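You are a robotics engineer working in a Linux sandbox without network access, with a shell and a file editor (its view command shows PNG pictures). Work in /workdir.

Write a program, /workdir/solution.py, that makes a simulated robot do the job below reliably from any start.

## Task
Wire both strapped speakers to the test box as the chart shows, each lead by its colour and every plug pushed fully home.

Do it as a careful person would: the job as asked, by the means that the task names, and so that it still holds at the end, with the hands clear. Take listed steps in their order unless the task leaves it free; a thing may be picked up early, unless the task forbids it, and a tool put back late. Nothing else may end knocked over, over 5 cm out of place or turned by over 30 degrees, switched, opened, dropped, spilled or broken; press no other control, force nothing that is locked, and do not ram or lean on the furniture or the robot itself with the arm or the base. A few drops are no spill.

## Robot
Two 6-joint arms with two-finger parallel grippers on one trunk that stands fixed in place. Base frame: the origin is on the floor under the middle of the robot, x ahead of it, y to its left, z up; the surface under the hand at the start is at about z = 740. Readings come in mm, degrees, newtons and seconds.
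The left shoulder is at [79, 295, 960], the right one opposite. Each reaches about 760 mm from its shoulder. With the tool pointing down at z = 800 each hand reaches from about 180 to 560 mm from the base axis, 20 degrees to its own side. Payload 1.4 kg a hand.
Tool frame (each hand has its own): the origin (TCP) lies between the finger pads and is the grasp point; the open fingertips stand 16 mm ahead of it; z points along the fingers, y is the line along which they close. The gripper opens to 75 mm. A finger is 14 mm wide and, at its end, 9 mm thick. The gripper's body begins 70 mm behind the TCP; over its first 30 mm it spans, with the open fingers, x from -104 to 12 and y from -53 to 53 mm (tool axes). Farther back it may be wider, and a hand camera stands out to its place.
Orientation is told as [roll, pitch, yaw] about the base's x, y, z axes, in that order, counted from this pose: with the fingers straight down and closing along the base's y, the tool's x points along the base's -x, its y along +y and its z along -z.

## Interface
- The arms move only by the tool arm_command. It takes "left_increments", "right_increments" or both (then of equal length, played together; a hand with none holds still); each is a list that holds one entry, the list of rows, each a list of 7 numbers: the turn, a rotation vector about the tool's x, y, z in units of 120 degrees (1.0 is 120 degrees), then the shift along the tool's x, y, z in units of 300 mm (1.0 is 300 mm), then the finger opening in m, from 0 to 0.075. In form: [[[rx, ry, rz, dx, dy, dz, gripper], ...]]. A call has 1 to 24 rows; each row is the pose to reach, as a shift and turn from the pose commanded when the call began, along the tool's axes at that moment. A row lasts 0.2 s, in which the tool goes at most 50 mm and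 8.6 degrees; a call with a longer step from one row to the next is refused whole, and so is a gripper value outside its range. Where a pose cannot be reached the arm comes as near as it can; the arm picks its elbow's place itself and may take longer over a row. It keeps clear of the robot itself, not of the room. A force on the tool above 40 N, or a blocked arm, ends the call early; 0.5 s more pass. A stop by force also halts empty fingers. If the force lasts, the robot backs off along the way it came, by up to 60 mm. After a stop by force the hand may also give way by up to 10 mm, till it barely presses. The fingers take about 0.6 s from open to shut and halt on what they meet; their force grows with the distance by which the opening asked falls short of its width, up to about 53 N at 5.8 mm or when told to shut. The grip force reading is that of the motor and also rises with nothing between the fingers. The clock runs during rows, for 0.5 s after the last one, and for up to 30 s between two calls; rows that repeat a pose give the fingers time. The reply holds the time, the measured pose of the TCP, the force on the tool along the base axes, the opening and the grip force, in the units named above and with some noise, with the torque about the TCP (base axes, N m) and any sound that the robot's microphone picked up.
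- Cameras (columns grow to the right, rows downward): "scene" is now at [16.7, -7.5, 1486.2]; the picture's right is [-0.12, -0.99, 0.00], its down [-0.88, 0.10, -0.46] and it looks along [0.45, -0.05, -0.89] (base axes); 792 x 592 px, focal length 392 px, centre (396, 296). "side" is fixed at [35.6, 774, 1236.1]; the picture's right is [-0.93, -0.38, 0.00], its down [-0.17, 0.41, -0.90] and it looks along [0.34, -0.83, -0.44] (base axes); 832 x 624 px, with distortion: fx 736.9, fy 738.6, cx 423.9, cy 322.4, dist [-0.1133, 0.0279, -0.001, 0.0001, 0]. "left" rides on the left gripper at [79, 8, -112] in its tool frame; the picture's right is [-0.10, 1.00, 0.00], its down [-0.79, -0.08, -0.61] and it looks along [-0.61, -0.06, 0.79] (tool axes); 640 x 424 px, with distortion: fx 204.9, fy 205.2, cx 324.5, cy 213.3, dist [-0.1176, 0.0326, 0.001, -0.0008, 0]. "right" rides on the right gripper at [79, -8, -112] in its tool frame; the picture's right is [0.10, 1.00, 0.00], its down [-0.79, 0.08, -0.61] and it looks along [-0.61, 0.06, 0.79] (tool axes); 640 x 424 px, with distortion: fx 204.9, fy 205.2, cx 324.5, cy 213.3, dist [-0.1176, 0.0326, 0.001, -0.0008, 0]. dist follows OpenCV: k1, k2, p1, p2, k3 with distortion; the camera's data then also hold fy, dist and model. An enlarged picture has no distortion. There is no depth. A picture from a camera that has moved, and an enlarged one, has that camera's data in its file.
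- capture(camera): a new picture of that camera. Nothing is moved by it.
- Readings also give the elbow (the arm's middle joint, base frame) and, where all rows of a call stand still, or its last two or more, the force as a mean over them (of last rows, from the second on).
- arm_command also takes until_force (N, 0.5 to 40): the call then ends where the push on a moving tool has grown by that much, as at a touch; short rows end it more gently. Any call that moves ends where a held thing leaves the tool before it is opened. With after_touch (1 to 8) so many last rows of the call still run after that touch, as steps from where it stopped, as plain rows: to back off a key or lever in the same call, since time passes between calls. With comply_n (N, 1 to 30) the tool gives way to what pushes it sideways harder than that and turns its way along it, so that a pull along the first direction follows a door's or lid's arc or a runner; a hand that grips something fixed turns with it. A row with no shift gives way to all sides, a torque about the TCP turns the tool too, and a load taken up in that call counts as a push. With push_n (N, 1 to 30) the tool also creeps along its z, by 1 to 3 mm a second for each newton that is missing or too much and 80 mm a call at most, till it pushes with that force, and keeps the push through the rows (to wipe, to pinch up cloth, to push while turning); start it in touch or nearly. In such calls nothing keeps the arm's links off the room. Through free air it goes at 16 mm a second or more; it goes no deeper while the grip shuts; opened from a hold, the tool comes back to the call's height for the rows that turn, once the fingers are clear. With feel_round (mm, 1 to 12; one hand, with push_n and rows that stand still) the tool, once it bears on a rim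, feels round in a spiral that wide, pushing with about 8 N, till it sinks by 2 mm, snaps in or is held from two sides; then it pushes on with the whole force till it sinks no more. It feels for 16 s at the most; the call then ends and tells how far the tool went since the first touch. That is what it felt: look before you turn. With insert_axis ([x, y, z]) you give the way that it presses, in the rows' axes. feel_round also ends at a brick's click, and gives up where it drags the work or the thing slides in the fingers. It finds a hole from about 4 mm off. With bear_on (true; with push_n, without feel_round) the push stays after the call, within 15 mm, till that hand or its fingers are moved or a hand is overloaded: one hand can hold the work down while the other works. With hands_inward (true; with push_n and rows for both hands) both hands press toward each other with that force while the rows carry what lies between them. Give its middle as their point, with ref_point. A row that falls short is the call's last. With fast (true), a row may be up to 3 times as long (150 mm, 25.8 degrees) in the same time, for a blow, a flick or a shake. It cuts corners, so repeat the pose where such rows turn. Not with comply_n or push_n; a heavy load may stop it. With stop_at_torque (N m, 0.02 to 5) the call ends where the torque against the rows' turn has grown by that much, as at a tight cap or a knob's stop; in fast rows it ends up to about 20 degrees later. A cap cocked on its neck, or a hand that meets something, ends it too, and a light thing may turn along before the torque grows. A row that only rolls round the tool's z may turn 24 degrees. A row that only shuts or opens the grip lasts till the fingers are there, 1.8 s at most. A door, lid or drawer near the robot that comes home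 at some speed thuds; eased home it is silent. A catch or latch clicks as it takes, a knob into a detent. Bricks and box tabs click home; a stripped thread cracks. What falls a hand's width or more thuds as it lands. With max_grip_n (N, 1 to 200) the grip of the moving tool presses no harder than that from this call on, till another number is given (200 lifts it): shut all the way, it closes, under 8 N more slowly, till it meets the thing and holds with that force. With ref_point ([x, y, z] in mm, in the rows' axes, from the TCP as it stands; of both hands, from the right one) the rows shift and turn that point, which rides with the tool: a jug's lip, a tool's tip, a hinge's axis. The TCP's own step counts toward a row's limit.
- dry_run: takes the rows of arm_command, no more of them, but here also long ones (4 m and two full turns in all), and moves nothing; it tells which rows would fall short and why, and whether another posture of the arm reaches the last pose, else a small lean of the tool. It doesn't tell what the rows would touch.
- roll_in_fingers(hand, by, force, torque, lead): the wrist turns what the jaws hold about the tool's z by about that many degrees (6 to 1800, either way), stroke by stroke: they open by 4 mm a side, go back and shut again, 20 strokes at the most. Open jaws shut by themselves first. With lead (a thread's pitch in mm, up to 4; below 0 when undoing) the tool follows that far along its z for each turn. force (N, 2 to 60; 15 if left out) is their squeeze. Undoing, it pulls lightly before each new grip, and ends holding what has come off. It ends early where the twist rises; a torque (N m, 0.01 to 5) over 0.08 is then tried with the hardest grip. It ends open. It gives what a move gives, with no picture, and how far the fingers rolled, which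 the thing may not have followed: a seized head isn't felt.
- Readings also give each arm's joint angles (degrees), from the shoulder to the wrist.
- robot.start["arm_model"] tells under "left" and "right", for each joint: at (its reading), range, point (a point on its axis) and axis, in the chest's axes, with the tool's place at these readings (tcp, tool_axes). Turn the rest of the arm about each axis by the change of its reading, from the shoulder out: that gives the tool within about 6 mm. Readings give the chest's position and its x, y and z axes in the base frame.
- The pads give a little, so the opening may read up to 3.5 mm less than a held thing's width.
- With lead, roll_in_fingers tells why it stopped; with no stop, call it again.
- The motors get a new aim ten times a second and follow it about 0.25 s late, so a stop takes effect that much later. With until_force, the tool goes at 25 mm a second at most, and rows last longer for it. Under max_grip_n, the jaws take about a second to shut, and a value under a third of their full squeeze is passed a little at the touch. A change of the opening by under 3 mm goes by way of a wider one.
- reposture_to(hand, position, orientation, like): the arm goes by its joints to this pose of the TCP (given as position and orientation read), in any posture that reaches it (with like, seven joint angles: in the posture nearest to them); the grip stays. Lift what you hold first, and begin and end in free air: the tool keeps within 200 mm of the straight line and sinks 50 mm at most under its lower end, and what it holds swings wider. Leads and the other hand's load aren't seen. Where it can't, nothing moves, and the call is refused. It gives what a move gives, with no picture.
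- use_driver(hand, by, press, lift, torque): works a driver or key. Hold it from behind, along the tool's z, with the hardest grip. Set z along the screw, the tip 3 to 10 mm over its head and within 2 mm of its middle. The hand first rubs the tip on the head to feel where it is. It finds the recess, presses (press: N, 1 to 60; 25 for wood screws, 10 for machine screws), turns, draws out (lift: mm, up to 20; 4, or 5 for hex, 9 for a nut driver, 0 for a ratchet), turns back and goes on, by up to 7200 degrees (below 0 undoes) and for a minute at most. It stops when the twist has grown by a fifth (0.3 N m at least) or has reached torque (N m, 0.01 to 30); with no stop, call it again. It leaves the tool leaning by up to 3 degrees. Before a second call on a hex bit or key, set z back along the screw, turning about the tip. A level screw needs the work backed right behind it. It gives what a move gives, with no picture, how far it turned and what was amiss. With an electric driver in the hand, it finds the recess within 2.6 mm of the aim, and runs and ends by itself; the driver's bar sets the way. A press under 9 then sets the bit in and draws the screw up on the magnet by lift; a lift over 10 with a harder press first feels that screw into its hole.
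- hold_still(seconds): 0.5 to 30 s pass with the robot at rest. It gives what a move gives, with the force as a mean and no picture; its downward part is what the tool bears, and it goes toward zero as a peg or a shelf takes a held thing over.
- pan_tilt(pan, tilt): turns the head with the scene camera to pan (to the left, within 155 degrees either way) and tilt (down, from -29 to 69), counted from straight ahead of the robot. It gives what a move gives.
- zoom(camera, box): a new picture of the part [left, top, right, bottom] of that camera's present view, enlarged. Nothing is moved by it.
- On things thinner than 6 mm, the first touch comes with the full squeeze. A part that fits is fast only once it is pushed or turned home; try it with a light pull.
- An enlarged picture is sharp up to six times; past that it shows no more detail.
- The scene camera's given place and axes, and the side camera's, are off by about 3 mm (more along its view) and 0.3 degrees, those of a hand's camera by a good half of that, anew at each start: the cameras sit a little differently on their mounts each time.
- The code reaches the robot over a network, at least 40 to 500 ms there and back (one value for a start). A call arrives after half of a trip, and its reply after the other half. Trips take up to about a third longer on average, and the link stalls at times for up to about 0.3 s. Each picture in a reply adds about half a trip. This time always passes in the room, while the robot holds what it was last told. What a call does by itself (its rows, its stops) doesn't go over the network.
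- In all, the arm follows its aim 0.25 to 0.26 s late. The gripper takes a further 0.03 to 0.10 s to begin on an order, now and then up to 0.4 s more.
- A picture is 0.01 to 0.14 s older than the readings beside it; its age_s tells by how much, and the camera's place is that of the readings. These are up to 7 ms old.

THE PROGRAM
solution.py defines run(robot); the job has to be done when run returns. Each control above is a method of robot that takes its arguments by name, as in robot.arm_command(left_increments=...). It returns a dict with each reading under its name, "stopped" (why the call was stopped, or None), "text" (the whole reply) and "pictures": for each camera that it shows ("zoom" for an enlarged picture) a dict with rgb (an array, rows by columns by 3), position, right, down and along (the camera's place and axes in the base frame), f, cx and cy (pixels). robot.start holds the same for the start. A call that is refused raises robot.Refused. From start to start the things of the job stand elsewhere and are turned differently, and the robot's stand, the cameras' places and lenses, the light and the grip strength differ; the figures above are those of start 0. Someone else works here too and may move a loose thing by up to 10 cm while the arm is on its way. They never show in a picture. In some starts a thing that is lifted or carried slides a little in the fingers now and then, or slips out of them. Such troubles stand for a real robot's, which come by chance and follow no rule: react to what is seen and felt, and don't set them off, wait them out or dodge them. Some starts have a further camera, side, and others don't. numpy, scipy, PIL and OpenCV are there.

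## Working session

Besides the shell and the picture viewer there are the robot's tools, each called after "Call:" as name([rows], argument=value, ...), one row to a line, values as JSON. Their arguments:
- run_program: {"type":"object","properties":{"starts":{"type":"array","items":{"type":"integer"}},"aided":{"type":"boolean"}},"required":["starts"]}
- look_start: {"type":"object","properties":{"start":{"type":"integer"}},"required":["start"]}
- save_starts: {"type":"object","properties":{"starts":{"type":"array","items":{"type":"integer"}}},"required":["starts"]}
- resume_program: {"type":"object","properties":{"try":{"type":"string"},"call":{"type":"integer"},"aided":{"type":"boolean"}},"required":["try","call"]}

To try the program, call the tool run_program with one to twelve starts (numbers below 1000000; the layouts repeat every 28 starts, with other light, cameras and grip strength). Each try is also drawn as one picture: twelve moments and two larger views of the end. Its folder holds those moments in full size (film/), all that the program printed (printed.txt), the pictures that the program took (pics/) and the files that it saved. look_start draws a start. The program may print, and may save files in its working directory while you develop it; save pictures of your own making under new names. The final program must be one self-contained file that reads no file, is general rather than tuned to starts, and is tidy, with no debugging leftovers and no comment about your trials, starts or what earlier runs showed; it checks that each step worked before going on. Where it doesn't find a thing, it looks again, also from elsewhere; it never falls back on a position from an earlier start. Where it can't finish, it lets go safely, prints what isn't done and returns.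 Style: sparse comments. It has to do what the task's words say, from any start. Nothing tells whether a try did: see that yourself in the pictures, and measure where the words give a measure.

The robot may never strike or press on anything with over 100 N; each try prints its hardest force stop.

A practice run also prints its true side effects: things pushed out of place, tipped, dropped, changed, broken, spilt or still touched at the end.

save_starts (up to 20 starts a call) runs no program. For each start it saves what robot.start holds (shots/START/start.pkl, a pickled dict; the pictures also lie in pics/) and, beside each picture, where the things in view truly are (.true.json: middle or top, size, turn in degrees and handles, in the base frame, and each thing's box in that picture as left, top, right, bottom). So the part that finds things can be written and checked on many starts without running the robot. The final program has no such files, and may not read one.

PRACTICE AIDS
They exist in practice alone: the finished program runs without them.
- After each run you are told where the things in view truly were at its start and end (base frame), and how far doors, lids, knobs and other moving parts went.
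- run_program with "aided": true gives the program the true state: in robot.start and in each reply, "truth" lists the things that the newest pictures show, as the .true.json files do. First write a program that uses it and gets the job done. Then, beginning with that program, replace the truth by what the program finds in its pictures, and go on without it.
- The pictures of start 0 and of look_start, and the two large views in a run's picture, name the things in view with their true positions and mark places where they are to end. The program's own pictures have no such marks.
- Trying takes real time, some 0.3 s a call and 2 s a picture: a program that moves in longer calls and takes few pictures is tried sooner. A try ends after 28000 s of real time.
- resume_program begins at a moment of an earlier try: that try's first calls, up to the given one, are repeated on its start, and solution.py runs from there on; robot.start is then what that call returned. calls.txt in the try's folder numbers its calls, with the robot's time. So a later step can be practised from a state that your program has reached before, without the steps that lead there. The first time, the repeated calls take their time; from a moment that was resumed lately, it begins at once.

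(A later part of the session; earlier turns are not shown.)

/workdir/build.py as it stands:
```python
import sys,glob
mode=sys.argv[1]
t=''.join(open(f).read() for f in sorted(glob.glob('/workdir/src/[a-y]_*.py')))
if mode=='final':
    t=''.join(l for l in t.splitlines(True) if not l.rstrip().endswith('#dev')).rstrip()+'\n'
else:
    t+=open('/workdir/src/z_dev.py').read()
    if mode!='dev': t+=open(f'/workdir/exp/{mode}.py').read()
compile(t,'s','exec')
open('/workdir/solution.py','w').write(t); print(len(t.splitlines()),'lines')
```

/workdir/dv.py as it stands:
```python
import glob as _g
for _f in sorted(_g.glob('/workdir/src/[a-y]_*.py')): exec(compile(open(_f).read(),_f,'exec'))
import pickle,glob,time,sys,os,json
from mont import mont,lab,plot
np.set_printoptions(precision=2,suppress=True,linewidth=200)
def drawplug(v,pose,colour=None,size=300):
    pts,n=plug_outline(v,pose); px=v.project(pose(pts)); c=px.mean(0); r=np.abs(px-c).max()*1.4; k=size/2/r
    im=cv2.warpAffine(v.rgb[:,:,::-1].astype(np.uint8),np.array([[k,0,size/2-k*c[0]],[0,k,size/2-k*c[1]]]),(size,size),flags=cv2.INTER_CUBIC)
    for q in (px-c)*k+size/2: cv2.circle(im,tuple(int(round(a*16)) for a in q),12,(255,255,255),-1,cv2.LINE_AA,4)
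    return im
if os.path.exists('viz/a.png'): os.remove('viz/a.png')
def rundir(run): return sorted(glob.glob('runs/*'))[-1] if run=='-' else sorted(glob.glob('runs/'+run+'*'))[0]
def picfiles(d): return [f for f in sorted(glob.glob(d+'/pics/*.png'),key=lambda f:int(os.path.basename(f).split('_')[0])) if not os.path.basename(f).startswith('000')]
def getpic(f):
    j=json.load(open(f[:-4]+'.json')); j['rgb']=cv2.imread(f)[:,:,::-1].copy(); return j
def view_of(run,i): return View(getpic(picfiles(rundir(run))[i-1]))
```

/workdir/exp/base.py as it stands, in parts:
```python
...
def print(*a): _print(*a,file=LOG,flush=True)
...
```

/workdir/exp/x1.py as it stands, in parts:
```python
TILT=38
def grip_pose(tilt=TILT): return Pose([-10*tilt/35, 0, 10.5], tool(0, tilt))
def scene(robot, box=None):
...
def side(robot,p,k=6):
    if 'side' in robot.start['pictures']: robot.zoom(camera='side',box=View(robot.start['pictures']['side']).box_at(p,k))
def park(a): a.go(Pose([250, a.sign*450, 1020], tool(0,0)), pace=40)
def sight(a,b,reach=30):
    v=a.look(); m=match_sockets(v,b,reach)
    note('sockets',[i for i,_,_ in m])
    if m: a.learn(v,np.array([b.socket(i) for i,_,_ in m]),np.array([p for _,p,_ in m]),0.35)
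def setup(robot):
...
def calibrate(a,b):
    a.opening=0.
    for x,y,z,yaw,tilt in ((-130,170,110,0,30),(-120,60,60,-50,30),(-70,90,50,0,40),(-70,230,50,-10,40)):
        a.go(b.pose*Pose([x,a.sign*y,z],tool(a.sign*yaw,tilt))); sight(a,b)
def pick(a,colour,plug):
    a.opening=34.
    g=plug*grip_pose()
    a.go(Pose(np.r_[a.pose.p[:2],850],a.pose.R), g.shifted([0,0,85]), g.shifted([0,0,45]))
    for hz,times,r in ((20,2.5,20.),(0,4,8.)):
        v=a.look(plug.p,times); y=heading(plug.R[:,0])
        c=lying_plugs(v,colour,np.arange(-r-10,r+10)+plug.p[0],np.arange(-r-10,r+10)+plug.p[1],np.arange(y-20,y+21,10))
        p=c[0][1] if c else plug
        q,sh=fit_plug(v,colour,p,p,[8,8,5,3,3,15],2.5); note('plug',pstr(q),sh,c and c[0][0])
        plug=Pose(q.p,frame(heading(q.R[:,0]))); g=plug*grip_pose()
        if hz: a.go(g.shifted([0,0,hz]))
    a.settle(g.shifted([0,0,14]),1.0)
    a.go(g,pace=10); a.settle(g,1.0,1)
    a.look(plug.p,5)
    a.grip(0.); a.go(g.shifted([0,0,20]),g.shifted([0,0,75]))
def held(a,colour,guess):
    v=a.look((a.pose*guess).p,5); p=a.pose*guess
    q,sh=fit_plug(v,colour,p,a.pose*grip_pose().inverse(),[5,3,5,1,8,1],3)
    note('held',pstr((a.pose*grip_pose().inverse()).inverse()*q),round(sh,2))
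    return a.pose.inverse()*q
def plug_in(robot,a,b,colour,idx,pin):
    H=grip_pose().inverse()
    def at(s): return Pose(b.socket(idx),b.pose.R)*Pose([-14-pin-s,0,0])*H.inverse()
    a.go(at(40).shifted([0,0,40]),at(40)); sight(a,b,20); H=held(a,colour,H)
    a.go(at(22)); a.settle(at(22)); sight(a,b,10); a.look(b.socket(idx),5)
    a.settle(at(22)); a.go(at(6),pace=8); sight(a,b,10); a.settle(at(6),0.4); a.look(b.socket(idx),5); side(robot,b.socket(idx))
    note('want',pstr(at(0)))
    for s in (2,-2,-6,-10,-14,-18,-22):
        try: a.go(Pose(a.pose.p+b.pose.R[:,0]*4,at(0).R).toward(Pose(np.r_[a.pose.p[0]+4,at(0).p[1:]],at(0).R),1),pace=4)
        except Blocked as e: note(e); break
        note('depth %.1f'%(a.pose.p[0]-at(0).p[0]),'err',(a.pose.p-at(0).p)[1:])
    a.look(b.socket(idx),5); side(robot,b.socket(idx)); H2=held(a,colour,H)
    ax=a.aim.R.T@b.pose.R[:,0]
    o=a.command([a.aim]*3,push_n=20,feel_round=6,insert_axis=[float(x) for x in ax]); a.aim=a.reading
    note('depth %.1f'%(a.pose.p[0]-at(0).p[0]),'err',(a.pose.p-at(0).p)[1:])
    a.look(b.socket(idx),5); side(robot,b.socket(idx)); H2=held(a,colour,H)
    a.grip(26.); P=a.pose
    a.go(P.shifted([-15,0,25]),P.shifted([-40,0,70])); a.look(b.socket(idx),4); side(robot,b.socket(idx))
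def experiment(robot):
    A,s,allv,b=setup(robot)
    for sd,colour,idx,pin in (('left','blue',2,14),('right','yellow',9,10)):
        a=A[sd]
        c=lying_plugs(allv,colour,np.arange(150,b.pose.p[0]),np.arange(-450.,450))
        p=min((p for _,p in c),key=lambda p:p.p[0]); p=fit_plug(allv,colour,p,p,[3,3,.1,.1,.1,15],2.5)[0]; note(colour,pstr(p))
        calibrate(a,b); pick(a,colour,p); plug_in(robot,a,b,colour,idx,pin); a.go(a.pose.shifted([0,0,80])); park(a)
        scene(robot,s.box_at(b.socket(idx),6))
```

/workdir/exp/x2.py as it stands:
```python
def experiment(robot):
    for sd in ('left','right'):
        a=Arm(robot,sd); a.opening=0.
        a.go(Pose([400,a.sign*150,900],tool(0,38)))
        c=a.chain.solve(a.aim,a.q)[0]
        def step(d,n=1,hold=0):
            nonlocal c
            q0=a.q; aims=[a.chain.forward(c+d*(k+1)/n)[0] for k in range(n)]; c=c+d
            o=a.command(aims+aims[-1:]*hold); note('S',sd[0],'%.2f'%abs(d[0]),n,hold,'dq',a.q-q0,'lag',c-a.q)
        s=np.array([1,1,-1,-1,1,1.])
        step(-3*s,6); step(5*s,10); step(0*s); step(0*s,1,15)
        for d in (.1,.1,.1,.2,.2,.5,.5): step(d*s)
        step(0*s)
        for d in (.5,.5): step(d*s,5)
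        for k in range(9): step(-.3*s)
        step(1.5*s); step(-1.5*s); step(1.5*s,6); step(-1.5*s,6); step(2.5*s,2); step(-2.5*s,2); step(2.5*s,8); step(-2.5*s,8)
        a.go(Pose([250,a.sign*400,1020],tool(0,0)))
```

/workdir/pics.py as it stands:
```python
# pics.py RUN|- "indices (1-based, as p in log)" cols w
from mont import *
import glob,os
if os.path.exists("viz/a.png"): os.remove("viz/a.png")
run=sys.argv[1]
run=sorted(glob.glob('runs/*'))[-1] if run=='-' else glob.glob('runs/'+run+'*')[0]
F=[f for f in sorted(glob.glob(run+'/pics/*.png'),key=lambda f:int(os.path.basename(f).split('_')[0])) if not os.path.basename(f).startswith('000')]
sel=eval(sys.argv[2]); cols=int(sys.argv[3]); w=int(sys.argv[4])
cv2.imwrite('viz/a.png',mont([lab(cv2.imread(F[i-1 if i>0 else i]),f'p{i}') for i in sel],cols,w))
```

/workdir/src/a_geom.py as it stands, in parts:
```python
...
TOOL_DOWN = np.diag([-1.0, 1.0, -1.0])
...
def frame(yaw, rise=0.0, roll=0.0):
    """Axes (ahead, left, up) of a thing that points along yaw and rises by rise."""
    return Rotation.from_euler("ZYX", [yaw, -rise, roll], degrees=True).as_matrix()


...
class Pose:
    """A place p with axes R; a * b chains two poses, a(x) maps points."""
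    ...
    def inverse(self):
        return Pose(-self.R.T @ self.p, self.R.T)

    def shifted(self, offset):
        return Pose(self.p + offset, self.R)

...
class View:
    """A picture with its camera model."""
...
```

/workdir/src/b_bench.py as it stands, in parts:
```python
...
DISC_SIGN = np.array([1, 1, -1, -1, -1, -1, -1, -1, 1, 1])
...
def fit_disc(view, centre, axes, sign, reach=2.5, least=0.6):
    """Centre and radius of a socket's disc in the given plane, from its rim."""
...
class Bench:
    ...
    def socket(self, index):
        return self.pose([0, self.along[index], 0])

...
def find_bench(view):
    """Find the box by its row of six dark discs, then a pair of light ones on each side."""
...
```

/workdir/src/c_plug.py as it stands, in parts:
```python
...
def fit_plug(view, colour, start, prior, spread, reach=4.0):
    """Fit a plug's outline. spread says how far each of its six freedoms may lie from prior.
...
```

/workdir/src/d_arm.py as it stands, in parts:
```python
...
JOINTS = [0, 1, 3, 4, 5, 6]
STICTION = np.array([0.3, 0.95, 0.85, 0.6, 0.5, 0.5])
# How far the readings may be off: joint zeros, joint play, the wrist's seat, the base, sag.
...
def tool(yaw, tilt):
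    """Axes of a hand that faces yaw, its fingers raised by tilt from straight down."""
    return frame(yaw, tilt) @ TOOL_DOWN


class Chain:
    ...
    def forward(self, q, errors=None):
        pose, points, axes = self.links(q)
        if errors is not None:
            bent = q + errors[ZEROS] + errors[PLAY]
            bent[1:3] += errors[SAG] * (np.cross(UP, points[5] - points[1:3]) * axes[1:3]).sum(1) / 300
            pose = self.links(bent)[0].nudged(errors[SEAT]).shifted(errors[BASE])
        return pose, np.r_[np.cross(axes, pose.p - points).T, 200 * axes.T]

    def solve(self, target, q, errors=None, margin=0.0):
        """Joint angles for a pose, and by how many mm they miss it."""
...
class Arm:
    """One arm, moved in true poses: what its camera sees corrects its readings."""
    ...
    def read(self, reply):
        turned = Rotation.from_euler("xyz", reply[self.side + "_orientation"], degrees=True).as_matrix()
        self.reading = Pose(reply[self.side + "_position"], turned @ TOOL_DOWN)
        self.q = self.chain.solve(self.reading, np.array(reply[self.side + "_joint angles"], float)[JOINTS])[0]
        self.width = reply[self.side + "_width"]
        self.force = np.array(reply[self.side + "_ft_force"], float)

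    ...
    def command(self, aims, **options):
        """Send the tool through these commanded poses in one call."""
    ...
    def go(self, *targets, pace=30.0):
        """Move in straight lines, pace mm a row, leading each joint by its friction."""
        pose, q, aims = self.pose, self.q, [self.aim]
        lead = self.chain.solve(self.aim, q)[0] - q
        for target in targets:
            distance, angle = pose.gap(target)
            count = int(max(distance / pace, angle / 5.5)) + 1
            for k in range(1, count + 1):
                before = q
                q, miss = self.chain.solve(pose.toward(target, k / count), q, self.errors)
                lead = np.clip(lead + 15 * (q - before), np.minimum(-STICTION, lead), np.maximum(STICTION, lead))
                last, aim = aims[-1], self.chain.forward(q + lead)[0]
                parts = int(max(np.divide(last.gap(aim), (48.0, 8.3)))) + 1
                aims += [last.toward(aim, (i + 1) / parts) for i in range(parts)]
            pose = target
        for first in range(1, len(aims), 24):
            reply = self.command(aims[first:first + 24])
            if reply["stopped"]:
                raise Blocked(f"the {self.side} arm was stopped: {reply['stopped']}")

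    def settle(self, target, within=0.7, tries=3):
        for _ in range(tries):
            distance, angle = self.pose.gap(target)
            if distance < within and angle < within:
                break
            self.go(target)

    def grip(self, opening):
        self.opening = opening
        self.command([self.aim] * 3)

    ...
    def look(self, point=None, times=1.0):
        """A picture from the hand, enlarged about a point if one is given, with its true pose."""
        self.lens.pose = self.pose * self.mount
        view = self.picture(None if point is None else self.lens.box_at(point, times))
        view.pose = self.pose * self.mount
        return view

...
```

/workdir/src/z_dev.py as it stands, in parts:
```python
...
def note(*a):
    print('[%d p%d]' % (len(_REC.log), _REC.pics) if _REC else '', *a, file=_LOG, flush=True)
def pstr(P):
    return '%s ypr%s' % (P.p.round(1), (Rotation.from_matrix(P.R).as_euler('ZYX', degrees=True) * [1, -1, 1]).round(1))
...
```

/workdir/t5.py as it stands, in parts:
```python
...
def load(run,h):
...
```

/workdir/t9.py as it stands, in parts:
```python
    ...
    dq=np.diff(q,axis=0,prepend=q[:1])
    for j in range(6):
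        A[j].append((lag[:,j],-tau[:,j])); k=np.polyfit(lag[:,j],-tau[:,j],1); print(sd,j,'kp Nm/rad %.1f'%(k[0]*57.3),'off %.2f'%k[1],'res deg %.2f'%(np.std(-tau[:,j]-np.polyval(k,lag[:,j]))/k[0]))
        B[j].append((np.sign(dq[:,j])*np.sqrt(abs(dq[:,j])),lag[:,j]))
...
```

```bash
cd /workdir && python - <<'EOF'
s=open('src/d_arm.py').read()
s=s.replace("STICTION = np.array([0.3, 0.95, 0.85, 0.6, 0.5, 0.5])","STICTION = np.array([0.2, 0.6, 0.42, 0.4, 0.35, 0.3])\nSTIFFNESS = np.array([80.0, 80.0, 80.0, 10.0, 10.0, 10.0]) * 1000")
s=s.replace("lead + 15 * (q - before)","lead + 4 * (q - before)")
s=s.replace('''    def settle(self''','''    def press(self, target, point, force):
        """Step toward target and add a force at point, bracing each soft joint against it."""
        pose, slopes = self.chain.forward(self.q, self.errors)
        wrench = np.r_[force, np.cross(point - pose.p, force) / 200]
        step = self.chain.solve(target, self.q, self.errors)[0] - self.q + np.degrees(wrench @ slopes / STIFFNESS)
        q = self.chain.solve(self.aim, self.q)[0]
        parts = int(np.abs(step).max() / 1.5) + 1
        return self.command([self.chain.forward(q + step * (k + 1) / parts)[0] for k in range(parts)])

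    def settle(self''')
open('src/d_arm.py','w').write(s)
s=open('exp/x1.py').read()
a=s.index('def plug_in'); b=s.index('def experiment')
s=s[:a].replace("[i for i,_,_ in m]","[int(i) for i,_,_ in m]")+'''def plug_in(robot,a,b,colour,idx,pin):
    H=grip_pose().inverse(); S=Pose(b.socket(idx),b.pose.R)
    def at(s,o=(0,0)): return S*Pose([-14-pin-s,*o])*H.inverse()
    def tip(): return S.inverse()((a.pose*H)([14+pin,0,0]))
    a.go(at(40).shifted([0,0,40]),at(40)); sight(a,b,20); H=held(a,colour,H)
    a.go(at(36)); sight(a,b,10); v=a.look(S.p,5); d=fit_disc(v,S.p,S.R,DISC_SIGN[idx],least=0.4); note('disc',d and (d[0]-S.p,d[1]))
    if d: S=Pose(d[0],S.R)
    rng=np.random.default_rng(idx)
    offs=[(0,0),(1.3,0),(-1.3,0),(0,1.3),(0,-1.3),(2.3,0),(-2.3,0),(0,2.3),(0,-2.3),(0,0)]
    for k,o in enumerate(offs):
        a.go(at(20,o),pace=8); a.go(at(12,o),pace=4); sight(a,b,10); tr=[]
        for s in (7,3,0.5,-2,-4):
            a.go(at(s,o),pace=2); tr.append(tip())
        note('TRY',colour,o,' '.join(str(t.round(1)) for t in tr))
    F=0
    for k in range(10):
        t=tip(); a.press(at(-min(t[0]+1.5,pin),t[1:]),(a.pose*H)([14+pin,0,0]),S.R[:,0]*2.5); F+=2.5
        note('PUSH',F,tip(),pstr(a.pose*H),a.force)
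    a.look(b.socket(idx),5); side(robot,b.socket(idx)); H2=held(a,colour,H)
    t=tip(); a.press(a.pose,(a.pose*H)([14+pin,0,0]),-S.R[:,0]*F); note('PUSH',0,tip(),pstr(a.pose*H),a.force)
    a.grip(26.); P=a.pose
    a.go(P.shifted([-15,0,25]),P.shifted([-40,0,70])); a.look(b.socket(idx),4); side(robot,b.socket(idx))
'''+s[b:]
open('exp/x3.py','w').write(s)
EOF
python build.py x3
```

```text
757 lines
```

Call:
run_program(starts=[0])

```text
start 0: the program ran to its end; ended at 364 s after 262 calls; force stops 2, the hardest at 40 N; side effects: none; picture: runs/012_start0/film.png
truly, at the start (base frame, mm): green audio lead middle [266.0, -272.0, 743.0]; green audio plug middle [247.0, -99.0, 747.0], turned -56.0 degrees; green audio plug middle [291.0, -100.0, 747.0], turned -56.0 degrees; blue audio lead middle [297.0, 210.0, 744.0]; blue audio plug middle [386.0, 65.0, 747.0], turned -49.0 degrees; blue audio plug middle [427.0, 89.0, 747.0], turned 110.0 degrees; red power lead middle [336.0, 157.0, 744.0]; red power plug middle [248.0, 9.0, 747.0], turned -59.0 degrees; red power plug middle [291.0, -7.0, 747.0], turned 173.0 degrees; yellow power lead middle [435.0, -183.0, 743.0]; yellow power plug middle [393.0, -16.0, 747.0], turned 111.0 degrees; yellow power plug middle [437.0, -11.0, 747.0], turned 142.0 degrees
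truly, at the end (base frame, mm): green audio lead middle [266.0, -272.0, 743.0]; green audio plug middle [247.0, -99.0, 747.0], turned -56.0 degrees; green audio plug middle [291.0, -100.0, 747.0], turned -56.0 degrees; blue audio lead middle [279.0, 214.0, 744.0]; blue audio plug middle [406.0, 198.0, 748.0], turned 12.0 degrees; blue audio plug middle [426.0, 91.0, 747.0], turned 171.0 degrees; red power lead middle [319.0, 164.0, 744.0]; red power plug middle [249.0, 11.0, 747.0], turned -61.0 degrees; red power plug middle [291.0, -8.0, 747.0], turned 109.0 degrees; yellow power lead middle [412.0, -252.0, 743.0]; yellow power plug middle [397.0, -245.0, 747.0], turned -73.0 degrees; yellow power plug middle [437.0, -12.0, 747.0], turned 103.0 degrees
```

```bash
cd /workdir && grep -E "TRY|PUSH|held|disc|plug|END|Error|sound|click" $(ls -d runs/* | tail -1)/log.txt | cut -c1-200; python pics.py - "[-33,-32,-31,-30,-29,-28,-6,-5,-4,-3,-2,-1]" 4 420
```

```text
[18 p10] plug [386.3  67.8 745.5] ypr[-49.1  -2.2  -0.6] 1.0 0.9155255
[20 p11] plug [386.4  68.6 745.7] ypr[-49.   -2.4  -0.9] 1.0 0.816776
[31 p14] held [0.6 0.2 0.5] ypr[ 0.3 -2.3 -0.4] 0.82
[34 p16] disc (array([0.  , 0.44, 0.87]), np.float64(8.10667780940216))
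[42 p17] TRY blue (0, 0) [-8.  -0.2 -0.2] [-1.8 -0.1  1. ] [-0.6 -0.3 -1. ] [1.9 0.2 0.1] [ 3.6 -0.3 -0.5]
[50 p18] TRY blue (1.3, 0) [-6.8  1.8 -0.5] [-3.7  1.9 -0.8] [-2.   1.5 -0.2] [ 0.4  1.1 -1.4] [ 3.6  0.5 -1.3]
[58 p19] TRY blue (-1.3, 0) [-8.1 -2.  -2. ] [-2.9 -0.2  0.3] [-1.3 -0.5 -0.8] [ 1.6 -1.3 -0.6] [ 2.4 -0.4 -1.1]
[66 p20] TRY blue (0, 1.3) [-8.3  1.1 -0.2] [-3.1  0.2  1.4] [-0.5  0.2  0.8] [2.1 0.1 1.2] [2.3 0.2 0.6]
[74 p21] TRY blue (0, -1.3) [-7.2 -1.3 -1.3] [-2.8  0.1 -1.5] [-0.1 -0.2 -0.8] [ 2.4  0.1 -1. ] [ 3.3  0.6 -2. ]
[82 p22] TRY blue (2.3, 0) [-9.2  2.7 -1.3] [-3.   2.5 -0.5] [1.4 1.3 0.5] [ 1.6  3.1 -0.3] [ 2.1  2.9 -0.8]
[90 p23] TRY blue (-2.3, 0) [-7.7 -2.2 -1.5] [-3.7 -2.5  0.3] [-0.9 -2.1 -0.5] [ 1.8 -2.4 -0.8] [ 2.4 -2.7 -0.3]
[98 p24] TRY blue (0, 2.3) [-7.8  0.6  1.1] [-5.2  0.3  1.7] [0.9 1.2 2.5] [ 1.4 -1.6  2.4] [ 2.7 -0.1  0.8]
[106 p25] TRY blue (0, -2.3) [-7.5  0.2 -3.3] [-4.3  0.6 -3.5] [-1.2  1.7 -3.2] [ 0.7 -0.  -2. ] [ 3.1  0.1 -2.5]
[114 p26] TRY blue (0, 0) [-8.7  1.4 -1.1] [-4.9  0.8 -1.1] [ 1.  -0.3  0.7] [ 1.2  0.4 -0.2] [ 3.7  0.3 -0.4]
[115 p26] PUSH 2.5 [ 5.94 -0.21  0.02] [479.6 170.6 785.8] ypr[ 0.   0.2 -0.2] [-4.9  0.9  0.5]
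[116 p26] PUSH 5.0 [8.18 0.19 0.31] [481.8 171.1 786. ] ypr[-0.1  0.4 -0.1] [-11.4   2.7  -1.6]
[117 p26] PUSH 7.5 [12.25  0.37  0.68] [485.9 171.2 786.4] ypr[0.  0.3 0. ] [-12.7   2.2  -1.4]
[118 p26] PUSH 10.0 [13.94  0.8   1.28] [487.6 171.8 787. ] ypr[-0.2  0.2  0.1] [-16.8   2.9  -0.4]
[119 p26] PUSH 12.5 [14.76  0.76  2.02] [488.4 171.7 787.7] ypr[-0.1  0.3  0.1] [-16.2   1.5  -1.8]
[120 p26] PUSH 15.0 [15.36  1.03  2.41] [489.  171.9 788.1] ypr[0.  0.3 0. ] [-16.6   0.8  -1.7]
[121 p26] PUSH 17.5 [10.94 -0.39 -0.54] [484.6 170.6 785.7] ypr[-0.4 -0.7  0. ] [-1.4 -1.4 -1.9]
[122 p26] PUSH 20.0 [12.13  0.13  0.19] [485.8 171.1 786.2] ypr[-0.2 -0.3  0. ] [-4.2  0.5  1.5]
[123 p26] PUSH 22.5 [12.87  0.23  0.51] [486.5 171.2 786.4] ypr[-0.2 -0.1  0. ] [-8.5  1.3  1.1]
[124 p26] PUSH 25.0 [13.61  0.68  0.92] [487.2 171.6 786.7] ypr[-0.1  0.1  0. ] [-8.6  0.3  1.4]
[127 p29] held [0.6 0.2 0.4] ypr[ 0.3 -2.5 -0. ] 0.85
[128 p29] PUSH 0 [-62.64  14.76 -48.25] [412.1 186.3 745.3] ypr[ -1.2 -15.9   4.1] [3.1 0.9 4.3]
[145 p37] plug [391.   -6.9 743.2] ypr[97.1  0.1  0.5] 0.8818181818181818 0.7902298
[147 p38] plug [390.8  -7.2 744.3] ypr[97.   0.   0.1] 0.9523809523809523 0.86414725
[158 p41] held [-2.7 -0.3 -1.7] ypr[ 0.7 -0.5 -0.3] 0.77
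[161 p43] disc (array([0.  , 0.5 , 0.28]), np.float64(8.118207818884548))
[169 p44] TRY yellow (0, 0) [-7.  -0.4 -0.3] [-5.3  0.2 -1.2] [0.8 0.1 0.6] [ 1.  -0.2  0.4] [ 0.8 -0.4  0.3]
[177 p45] TRY yellow (1.3, 0) [-6.2  1.  -0.1] [-3.8  0.9 -0.5] [0.  0.9 0.3] [ 0.3  1.2 -0.1] [-0.5  0.8 -0.3]
[185 p46] TRY yellow (-1.3, 0) [-5.5 -1.2  1. ] [-4.3 -2.6 -1.3] [0.6 0.  0.9] [ 1.1 -2.   0.9] [ 0.8 -1.6  0.6]
[193 p47] TRY yellow (0, 1.3) [-6.7  1.3  1.8] [-3.7 -1.2  1.8] [-0.8  1.1  0.6] [ 1.4 -0.7  0.9] [ 1.4 -0.7  0.8]
[201 p48] TRY yellow (0, -1.3) [-5.7  0.8  0.4] [-2.6 -0.8 -0.9] [-1.2  0.2 -2.3] [-0.7 -0.5 -3.6] [-1.1 -0.8 -3.6]
[209 p49] TRY yellow (2.3, 0) [-6.8  1.1 -0.8] [-4.   2.4 -0.4] [-0.6  3.4  0.4] [-0.2  2.2 -1.5] [-0.9  1.7 -2.1]
[217 p50] TRY yellow (-2.3, 0) [-6.3 -3.4 -0.4] [-4.1 -2.1 -0. ] [-0.3 -3.  -0.1] [-0.2 -2.1  0.4] [-0.  -3.  -0.1]
[225 p51] TRY yellow (0, 2.3) [-6.2  0.4  3.2] [-3.3 -0.5  2.6] [-0.5  0.3  1.7] [ 0.9 -0.7  1.8] [ 2.1 -0.1  1.7]
[233 p52] TRY yellow (0, -2.3) [-8.6 -0.2 -3.7] [-1.1 -0.6 -0.6] [-1.5  0.8 -2.9] [-1.  -0.9 -3.8] [-1.  -0.6 -5.1]
[241 p53] TRY yellow (0, 0) [-7.  -0.  -0.1] [-2.8  0.5  0.5] [-1.2 -0.6 -0.8] [-0.8 -0.7 -0.7] [-1.5  0.  -2.8]
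[242 p53] PUSH 2.5 [ 0.16 -0.97 -2.05] [ 477.3 -259.5  783.5] ypr[-0.1 -0.6 -0.1] [-9.8 -1.1  3. ]
[243 p53] PUSH 5.0 [ 1.06 -1.46 -1.55] [ 478.2 -260.   783.8] ypr[-0.1 -0.2 -0.1] [-13.9  -1.1   4.7]
[244 p53] PUSH 7.5 [ 2.15 -1.86 -1.36] [ 479.3 -260.4  783.8] ypr[-0.1  0.2 -0.2] [-17.9  -1.7   5.3]
[245 p53] PUSH 10.0 [ 2.88 -1.96 -0.92] [ 480.  -260.5  784.2] ypr[-0.1  0.3 -0.2] [-22.8  -1.7   6. ]
[246 p53] PUSH 12.5 [ 3.48 -2.3  -0.82] [ 480.6 -260.9  784.3] ypr[ 0.   0.3 -0.2] [-23.7  -0.2   8. ]
[247 p53] PUSH 15.0 [ 4.37 -2.55 -0.  ] [ 481.5 -261.1  785.2] ypr[-0.   0.2 -0.2] [-26.8  -1.1   5.1]
[248 p53] PUSH 17.5 [-9.58 -1.21 -7.41] [ 467.6 -260.   779.2] ypr[ 0.5 -3.3 -0.2] [-1.3  0.7  1.3]
[249 p53] PUSH 20.0 [ 2.65 -0.54 -1.56] [ 479.8 -259.2  782.8] ypr[0.4 2.2 0.3] [-2.5 -0.5  0.5]
[250 p53] PUSH 22.5 [ 2.01 -1.   -1.31] [ 479.2 -259.6  783.5] ypr[0.1 1.  0.2] [-17.3  -1.9   2.5]
[251 p53] PUSH 25.0 [ 1.7  -1.11 -0.76] [ 478.8 -259.7  784.5] ypr[ 0.   0.  -0.1] [-20.7  -3.1   1.2]
[254 p56] held [-2.1 -0.1 -2. ] ypr[ 1.2  0.2 -0.1] 0.81
[255 p56] PUSH 0 [-78.08  -6.83 -45.42] [ 400.2 -265.2  747.3] ypr[ -0.3 -18.   -1.9] [6.4 0.1 3.3]
[262 p59] END real 430 cpu 27 sim None
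```

```bash
cd /workdir && grep -E "^\[(12[01]|24[78]) .*mv" $(ls -d runs/* | tail -1)/log.txt | cut -c1-400; python pics.py - "[16,27,28,43,54,55]" 3 560
```

```text
[120 p26]   mv l [477.1 171.7 797.6] ypr[-0.6 40.6  0.6] lag [ -1.46  -1.26  -5.09 -16.03   3.07  -0.1 ] F [-16.6   0.8  -1.7] w 12.4   
[121 p26]   mv l [472.8 170.5 795.4] ypr[-1.  39.6  0.5] lag [-0. -0.  0. -0. -0. -0.] F [-1.4 -1.4 -1.9] w 12.4 stopped in row 2 (left hand): the arm was blocked (hand on something outside); the commanded pose is now the measured one  stops so far: 1 | stopped in row 2 (left hand): the arm was blocked (hand on something outside); the commanded pose is now the measured one
[247 p53]   mv r [ 473.2 -260.7  797.2] ypr[-0.8 38.7  0.1] lag [ -0.61   0.34  -7.3  -20.31   0.6    1.4 ] F [-26.8  -1.1   5.1] w 12.9   stops so far: 1
[248 p53]   mv r [ 460.  -259.6  791.8] ypr[-0.3 35.2  0. ] lag [ 0.  0. -0.  0.  0.  0.] F [-1.3  0.7  1.3] w 12.9 stopped in row 2 (right hand): the force on the tool passed its limit at 40 N (the readings are from after the stop); the commanded pose is now the measured one  stops so far: 2, the hardest at 40 N | stopped in row 2 (right hand): the force on the tool passed its limit at 40 N (the 
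```

View /workdir/viz/a.png

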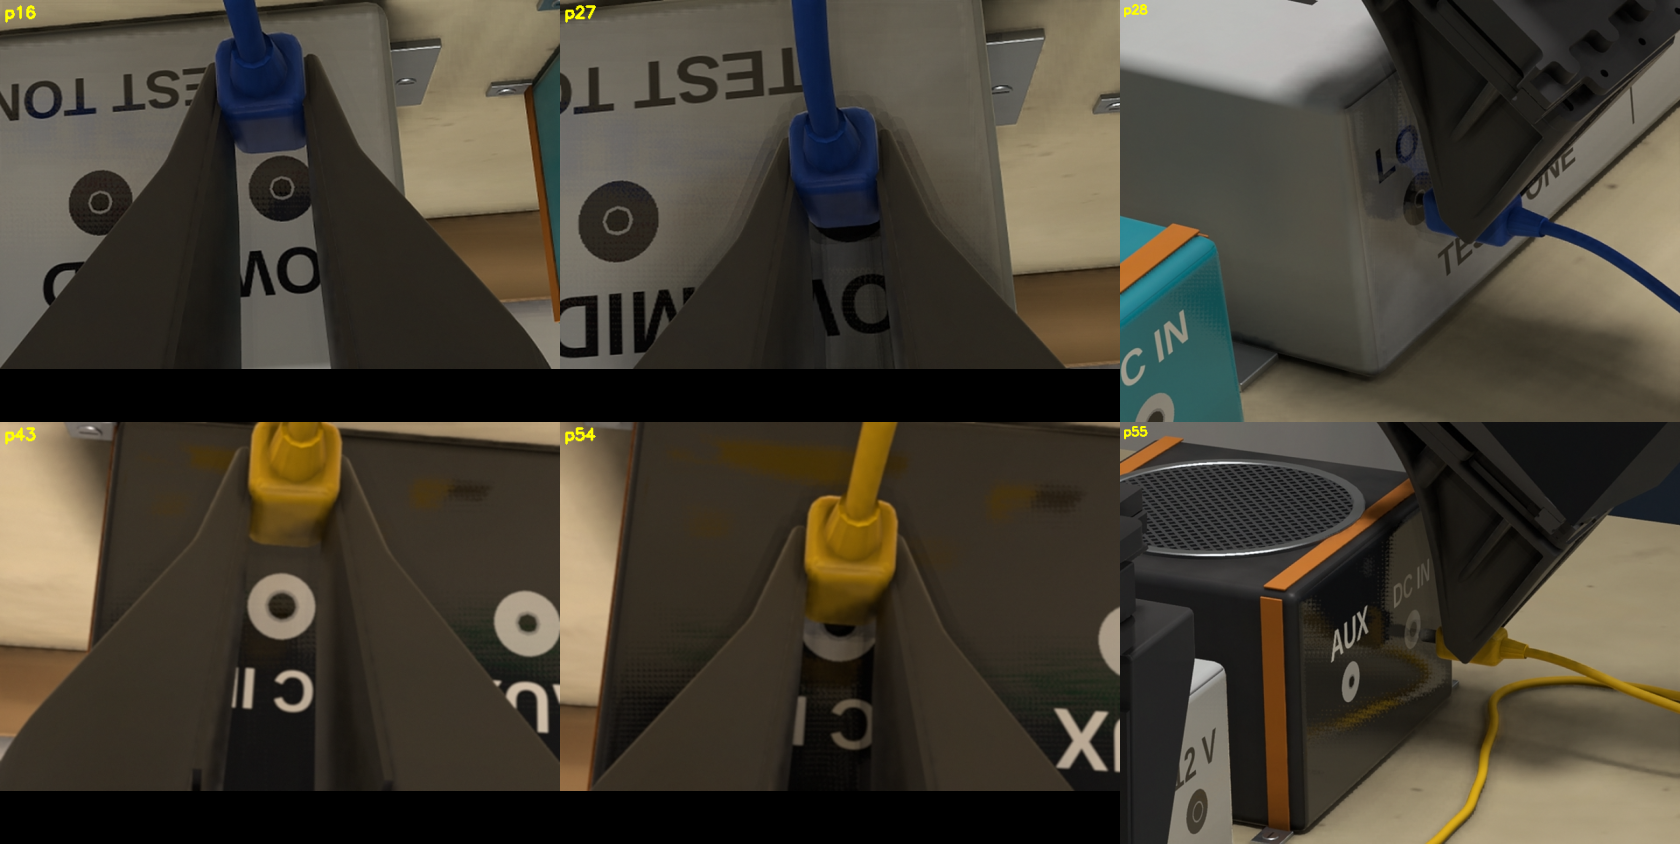

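```bash
cd /workdir && python - <<'EOF'
s=open('exp/x3.py').read()
s=s[:s.index('def pick')]+'''
def experiment(robot):
    A,s,allv,b=setup(robot)
    for sd,ys in (('right',(-280,-75)),('left',(270,))):
        a=A[sd]; calibrate(a,b); a.opening=13.
        for y in ys:
          for tilt,dz in ((30,0),(38,0),(45,0),(52,0),(38,8)):
            def at(d): return b.pose*Pose([-d,y,10.5+dz],tool(0,tilt))
            a.go(at(60).shifted([0,0,15]),at(48)); sight(a,b,10); ds=[48]
            for k in range(14):
                a.go(at(ds[-1]-4),pace=2); ds.append(-b.pose.inverse()(a.pose.p)[0])
                if k>2 and ds[-3]-ds[-1]<2: break
            sight(a,b,10); P=b.pose.inverse()*a.pose
            note('STALL',y,tilt,dz,np.round(ds[-4:],1),pstr(Pose(P.p,P.R@TOOL_DOWN)))
            if y==-280: side(robot,b.pose([0,y,30]))
            a.go(at(60))
        a.go(a.pose.shifted([0,0,100])); park(a)
'''
open('exp/x4.py','w').write(s)
EOF
python build.py x4
```

```text
724 lines
```

Call:
run_program(starts=[0])

```text
start 0: the program ran to its end; ended at 270 s after 192 calls; force stops 0; side effects: none; picture: runs/013_start0/film.png
truly, at the start (base frame, mm): green audio lead middle [266.0, -272.0, 743.0]; green audio plug middle [247.0, -99.0, 747.0], turned -56.0 degrees; green audio plug middle [291.0, -100.0, 747.0], turned -56.0 degrees; blue audio lead middle [297.0, 210.0, 744.0]; blue audio plug middle [386.0, 65.0, 747.0], turned -49.0 degrees; blue audio plug middle [427.0, 89.0, 747.0], turned 110.0 degrees; red power lead middle [336.0, 157.0, 744.0]; red power plug middle [248.0, 9.0, 747.0], turned -59.0 degrees; red power plug middle [291.0, -7.0, 747.0], turned 173.0 degrees; yellow power lead middle [435.0, -183.0, 743.0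]; yellow power plug middle [393.0, -16.0, 747.0], turned 111.0 degrees; yellow power plug middle [437.0, -11.0, 747.0], turned 142.0 degrees
truly, at the end (base frame, mm): green audio lead middle [266.0, -272.0, 743.0]; green audio plug middle [247.0, -99.0, 747.0], turned -56.0 degrees; green audio plug middle [291.0, -100.0, 747.0], turned -56.0 degrees; blue audio lead middle [297.0, 210.0, 744.0]; blue audio plug middle [386.0, 65.0, 747.0], turned -49.0 degrees; blue audio plug middle [427.0, 89.0, 747.0], turned 110.0 degrees; red power lead middle [336.0, 157.0, 744.0]; red power plug middle [248.0, 9.0, 747.0], turned -59.0 degrees; red power plug middle [291.0, -7.0, 747.0], turned 173.0 degrees; yellow power lead middle [435.0, -183.0, 743.0]; yellow power plug middle [393.0, -16.0, 747.0], turned 111.0 degrees; yellow power plug middle [437.0, -11.0, 747.0], turned 142.0 degrees
```

```bash
cd /workdir && grep -E "STALL|END|Error" $(ls -d runs/* | tail -1)/log.txt | cut -c1-200; python - <<'EOF'
import json
for n in ('000_scene','000_side'):
    print([ (t['name'],t.get('centre'),t.get('size')) for t in json.load(open(f'shots/0/pics/{n}.true.json'))['things'] if 'lead' not in t['name'] and 'plug' not in t['name']])
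EOF
```

```text
[23 p11] STALL -280 30 0 [43.3 40.4 38.9 39. ] [ -38.4 -279.6    9.7] ypr[ 0.3 28.9 -0.3]
[34 p14] STALL -280 38 0 [35.8 33.  33.1 33.1] [ -33.4 -280.1    8.9] ypr[ 0.2 37.  -0.2]
[46 p17] STALL -280 45 0 [29.4 25.9 26.  25.9] [ -27.1 -279.9    9.5] ypr[ 0.3 43.9 -0.1]
[59 p20] STALL -280 52 0 [29.4 24.7 24.9 24.8] [ -25.2 -280.3    7.2] ypr[ 0.4 50.9 -0.3]
[71 p23] STALL -280 38 8 [33.1 29.5 29.  28.9] [ -29.4 -280.3   16.1] ypr[ 0.1 36.8  0.1]
[80 p26] STALL -75 30 0 [44.4 40.2 38.1 38.3] [-39.  -75.4  11.1] ypr[ 0.5 29.1 -0.5]
[91 p28] STALL -75 38 0 [31.1 28.8 28.9 28.9] [-29.9 -75.6  10.9] ypr[ 0.8 37.  -0.6]
[102 p30] STALL -75 45 0 [30.9 27.5 27.4 27.3] [-28.  -74.8   8.5] ypr[ 1.2 43.9 -1. ]
[113 p32] STALL -75 52 0 [30.1 25.8 23.9 24. ] [-25.7 -77.    9.4] ypr[ 1.8 50.6 -2. ]
[124 p34] STALL -75 38 8 [32.  29.4 29.5 29.4] [-29.7 -74.4  17.8] ypr[ 0.6 37.1 -0.3]
[144 p40] STALL 270 30 0 [36.  30.8 31.1 30.9] [-31.  270.6   8.8] ypr[-0.  28.8  0.1]
[155 p42] STALL 270 38 0 [33.2 28.8 28.9 29. ] [-29.3 269.9   8.5] ypr[ 0.2 37.1 -0.2]
[166 p44] STALL 270 45 0 [31.2 26.5 26.9 26.8] [-27.2 269.6   7.2] ypr[ 0.2 43.7 -0.2]
[178 p46] STALL 270 52 0 [26.7 24.4 24.4 24. ] [-24.6 269.5   7.4] ypr[ 0.1 51.  -0. ]
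[189 p48] STALL 270 38 8 [32.5 29.4 29.2 28.9] [-29.2 269.8  16.5] ypr[-0.  36.9  0. ]
[192 p48] END real 219 cpu 27 sim 269.8
[]
[]
```

```bash
cd /workdir && python pics.py - "[12,15,18,21]" 2 700
```

```text
(no output)
```

View /workdir/viz/a.png

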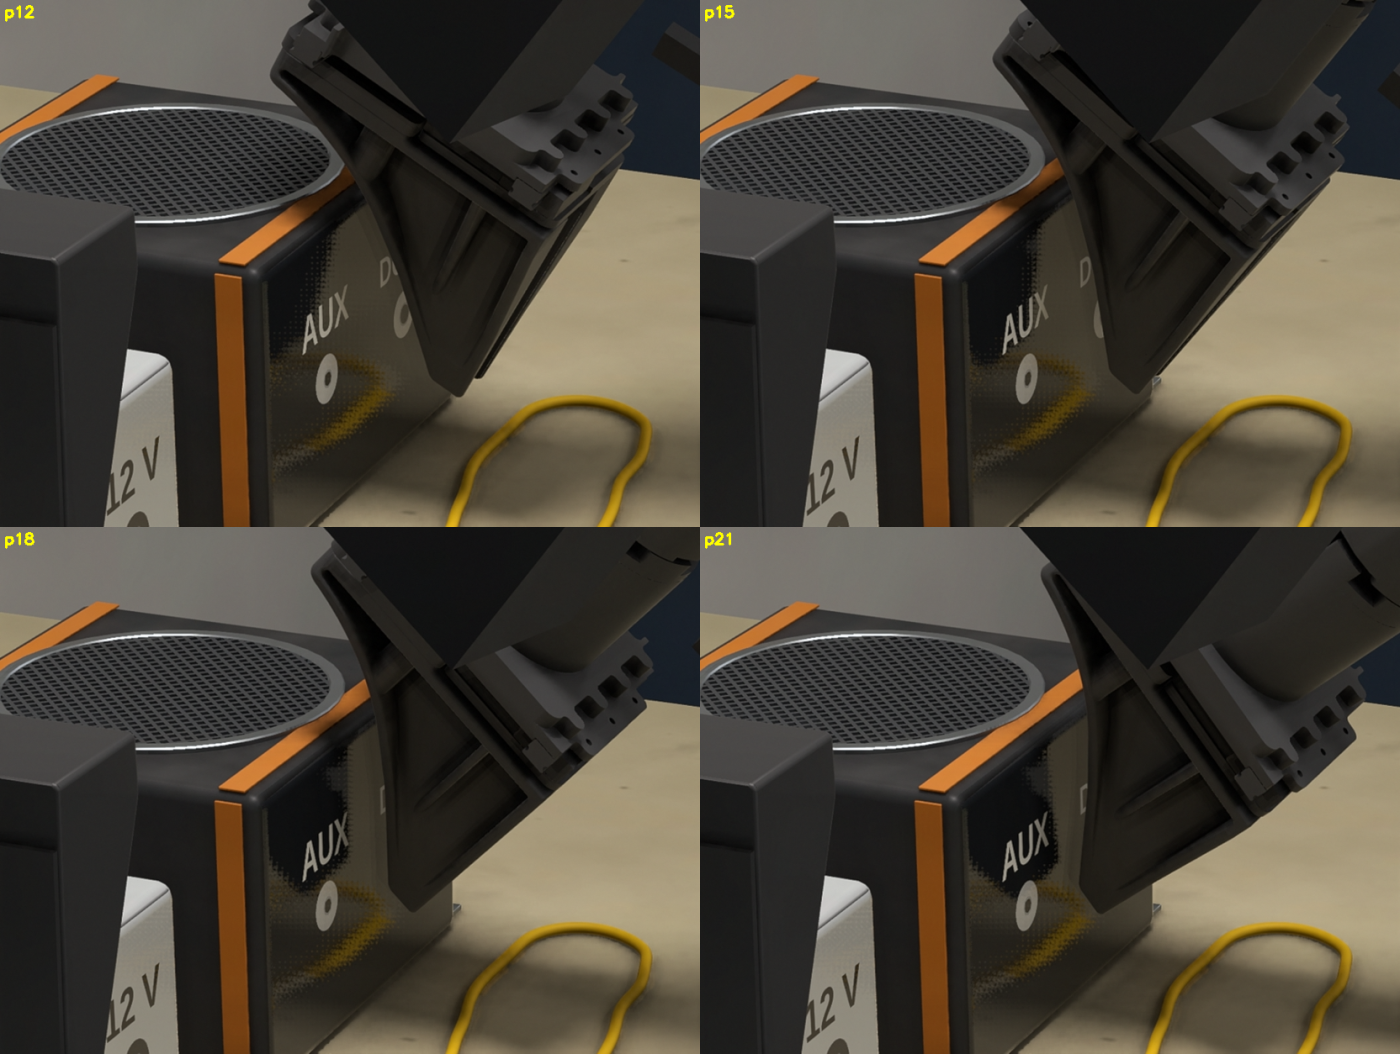

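```bash
cd /workdir
python - <<'EOF'
exec(open('dv.py').read())
for s in range(28):
    T=json.load(open(f'shots/{s}/pics/000_scene.true.json'))['things']
    b=None
    g=glob.glob(f'runs/004_start{s}/log.pkl')
    if g: L=pickle.load(open(g[0],'rb')); b=find_bench(View(L[1][3])); T=L[1][4]['truth']
    else: b=find_bench(View(getpic(f'shots/{s}/pics/000_scene.png')))
    print(s,b and b.pose.p[:2],' '.join('%s%d,%d'%(t['name'][0],*t['centre'][:2]) for t in T if 'plug' in t['name']))
EOF
```

```text
0 [504.  53.] g247,-99 g291,-100 b386,65 b427,89 r248,9 r291,-7 y393,-16 y437,-11
1 [456.  45.] g222,20 g259,44 b344,87 b379,113 r242,99 r289,109 y278,-25 y321,-29
2 [493.  -3.] g259,-33 g302,-29 b415,123 b459,124 r319,51 r358,29 y374,-51 y414,-32
3 [447.  44.] g226,-85 g270,-78 b342,77 b382,60 r182,166 r225,157 y342,-111 y382,-124
4 [551.  44.] g437,-139 g481,-134 b476,141 b511,133 r321,81 r360,63 y445,26 y485,9
5 [554. -58.] g303,-148 g336,-177 b401,-5 b439,-27 r292,-62 r332,-43 y413,-148 y457,-154
6 [496.  46.] g269,-27 g305,-53 b425,85 b469,82 r253,194 r292,215 y411,-39 y454,-30
7 [453. -52.] g211,-159 g255,-162 b336,11 b373,-14 r191,45 r231,26 y253,-47 y296,-58
8 [506. -59.] g271,-147 g313,-134 b441,135 b473,174 r342,101 r383,98 y369,-184 y406,-206
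9 None g310,-178 g343,-207 b422,-37 b460,-18 r322,5 r370,-7 y457,-146 y493,-119
10 None g269,-108 g307,-96 b352,122 b388,149 r269,11 r310,26 y374,-38 y411,-62
11 [499. -53.] g271,-212 g313,-227 b387,5 b425,-17 r284,26 r327,32 y343,-107 y386,-100
12 None g304,-38 g346,-32 b442,66 b480,88 r327,213 r366,234 y409,-33 y451,-30
13 [456.  43.] g291,-111 g335,-104 b340,58 b383,47 r233,160 r276,153 y268,-10 y311,-15
14 None g275,-117 g315,-136 b391,-48 b423,-17 r245,44 r287,30 y408,-173 y452,-176
15 None g312,16 g351,37 b448,160 b491,151 r308,153 r351,161 y474,-30 y517,-31
16 [460.  -4.] g219,-149 g257,-172 b323,46 b358,73 r229,104 r269,82 y323,-99 y366,-108
17 [457.  45.] g209,-118 g235,-140 b365,207 b408,202 r261,20 r297,46 y360,-14 y402,-29
18 [ 543. -109.] g332,-293 g368,-267 b449,-21 b490,-7 r307,-5 r351,-10 y393,-175 y436,-180
19 [ 497. -103.] g261,-199 g298,-224 b418,-45 b460,-58 r312,-59 r355,-68 y416,-262 y459,-254
20 None g304,-87 g348,-79 b396,2 b440,2 r290,13 r334,9 y412,-80 y443,-117
21 [547.  45.] g322,-138 g363,-119 b416,207 b452,182 r389,102 r433,103 y471,85 y513,99
22 None g327,-10 g363,-36 b425,149 b469,142 r328,68 r372,64 y426,-4 y465,-25
23 [553. 101.] g321,-66 g362,-82 b448,100 b491,109 r346,266 r390,269 y407,-3 y450,-13
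24 [550.  -4.] g284,-114 g328,-114 b449,58 b493,59 r343,68 r387,73 y405,-8 y441,-34
25 [ 508. -104.] g282,-147 g324,-159 b416,12 b456,31 r235,-58 r278,-48 y371,-105 y415,-104
26 [546.  48.] g324,-116 g354,-114 b456,196 b495,216 r307,61 r351,56 y467,75 y509,64
27 None g265,-138 g308,-129 b412,38 b456,34 r307,-49 r344,-25 y372,-158 y416,-153
```

```bash
cd /workdir && python - <<'EOF'
s=open('exp/x3.py').read()
s=s.replace("TILT=38","TILT=46").replace("-10*tilt/35, 0, 10.5","-16.5*tilt/46, 0, 10.3")
s=s.replace("""    a.look(plug.p,5)
    a.grip(0.)""","""    v=a.look(plug.p,5); q,sh=fit_plug(v,colour,plug,plug,[4,4,4,3,3,5],2.5); note('plug low',pstr((a.pose*grip_pose().inverse()).inverse()*q),sh)
    a.grip(0.)""")
s=s.replace("a.go(at(36))","a.go(at(34,(0,-10)))").replace("offs=[(0,0),(1.3,0),(-1.3,0),(0,1.3),(0,-1.3),(2.3,0),(-2.3,0),(0,2.3),(0,-2.3),(0,0)]","offs=[(0,0)] if pin==14 else [(1.3,0),(-1.3,0),(0,1.3),(0,-1.3),(2.3,0),(-2.3,0),(0,2.3),(0,-2.3),(0,0)]")
s=s.replace("range(10):\n        t=tip()","range(6):\n        t=tip()")
s=s.replace("def experiment(robot):\n    A,s,allv,b=setup(robot)\n","""def experiment(robot):
    A,s,allv,b=setup(robot)
    if b.pose.p[0]<470: return sideways(robot,A,b)
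""")
s+='''
def sideways(robot,A,b):
    a=A['right']; calibrate(a,b)
    def creep(at,d,name):
        ds=[d]
        for k in range(16):
            a.go(at(ds[-1]-4),pace=2); ds.append(ds[-1]-4+(a.pose.p-at(ds[-1]-4).p)@(at(1).p-at(0).p))
            if k>1 and ds[-3]-ds[-1]<2: break
        P=b.pose.inverse()*a.pose; note('STALL',name,np.round(ds[-4:],1),pstr(Pose(P.p,P.R@TOOL_DOWN)))
    for tilt,roll,op in ((0,0,28),(0,10,28),(0,20,28),(0,20,20),(20,10,28),(46,0,28),(46,20,28)):
        a.opening=float(op)
        def at(d): return b.pose*Pose([-d,-40,-25],frame(90,0,-roll)@tool(0,tilt))
        a.go(at(75).shifted([0,0,40]),at(64)); creep(at,64,(tilt,roll,op)); a.go(at(75),at(75).shifted([0,0,40]))
    a.opening=0.
    for a,y in ((A['right'],-100),(A['right'],-310),(A['left'],270)):
        if y>0: park(A['right']); calibrate(a,b)
        def at(d): return b.pose*Pose([14,y,d+16-45],tool(0,0))
        a.go(Pose(np.r_[a.pose.p[:2],890],a.pose.R),at(135),at(115)); creep(at,115,y); a.go(at(135))
'''
open('exp/x5.py','w').write(s)
EOF
python build.py x5
```

```text
776 lines
```

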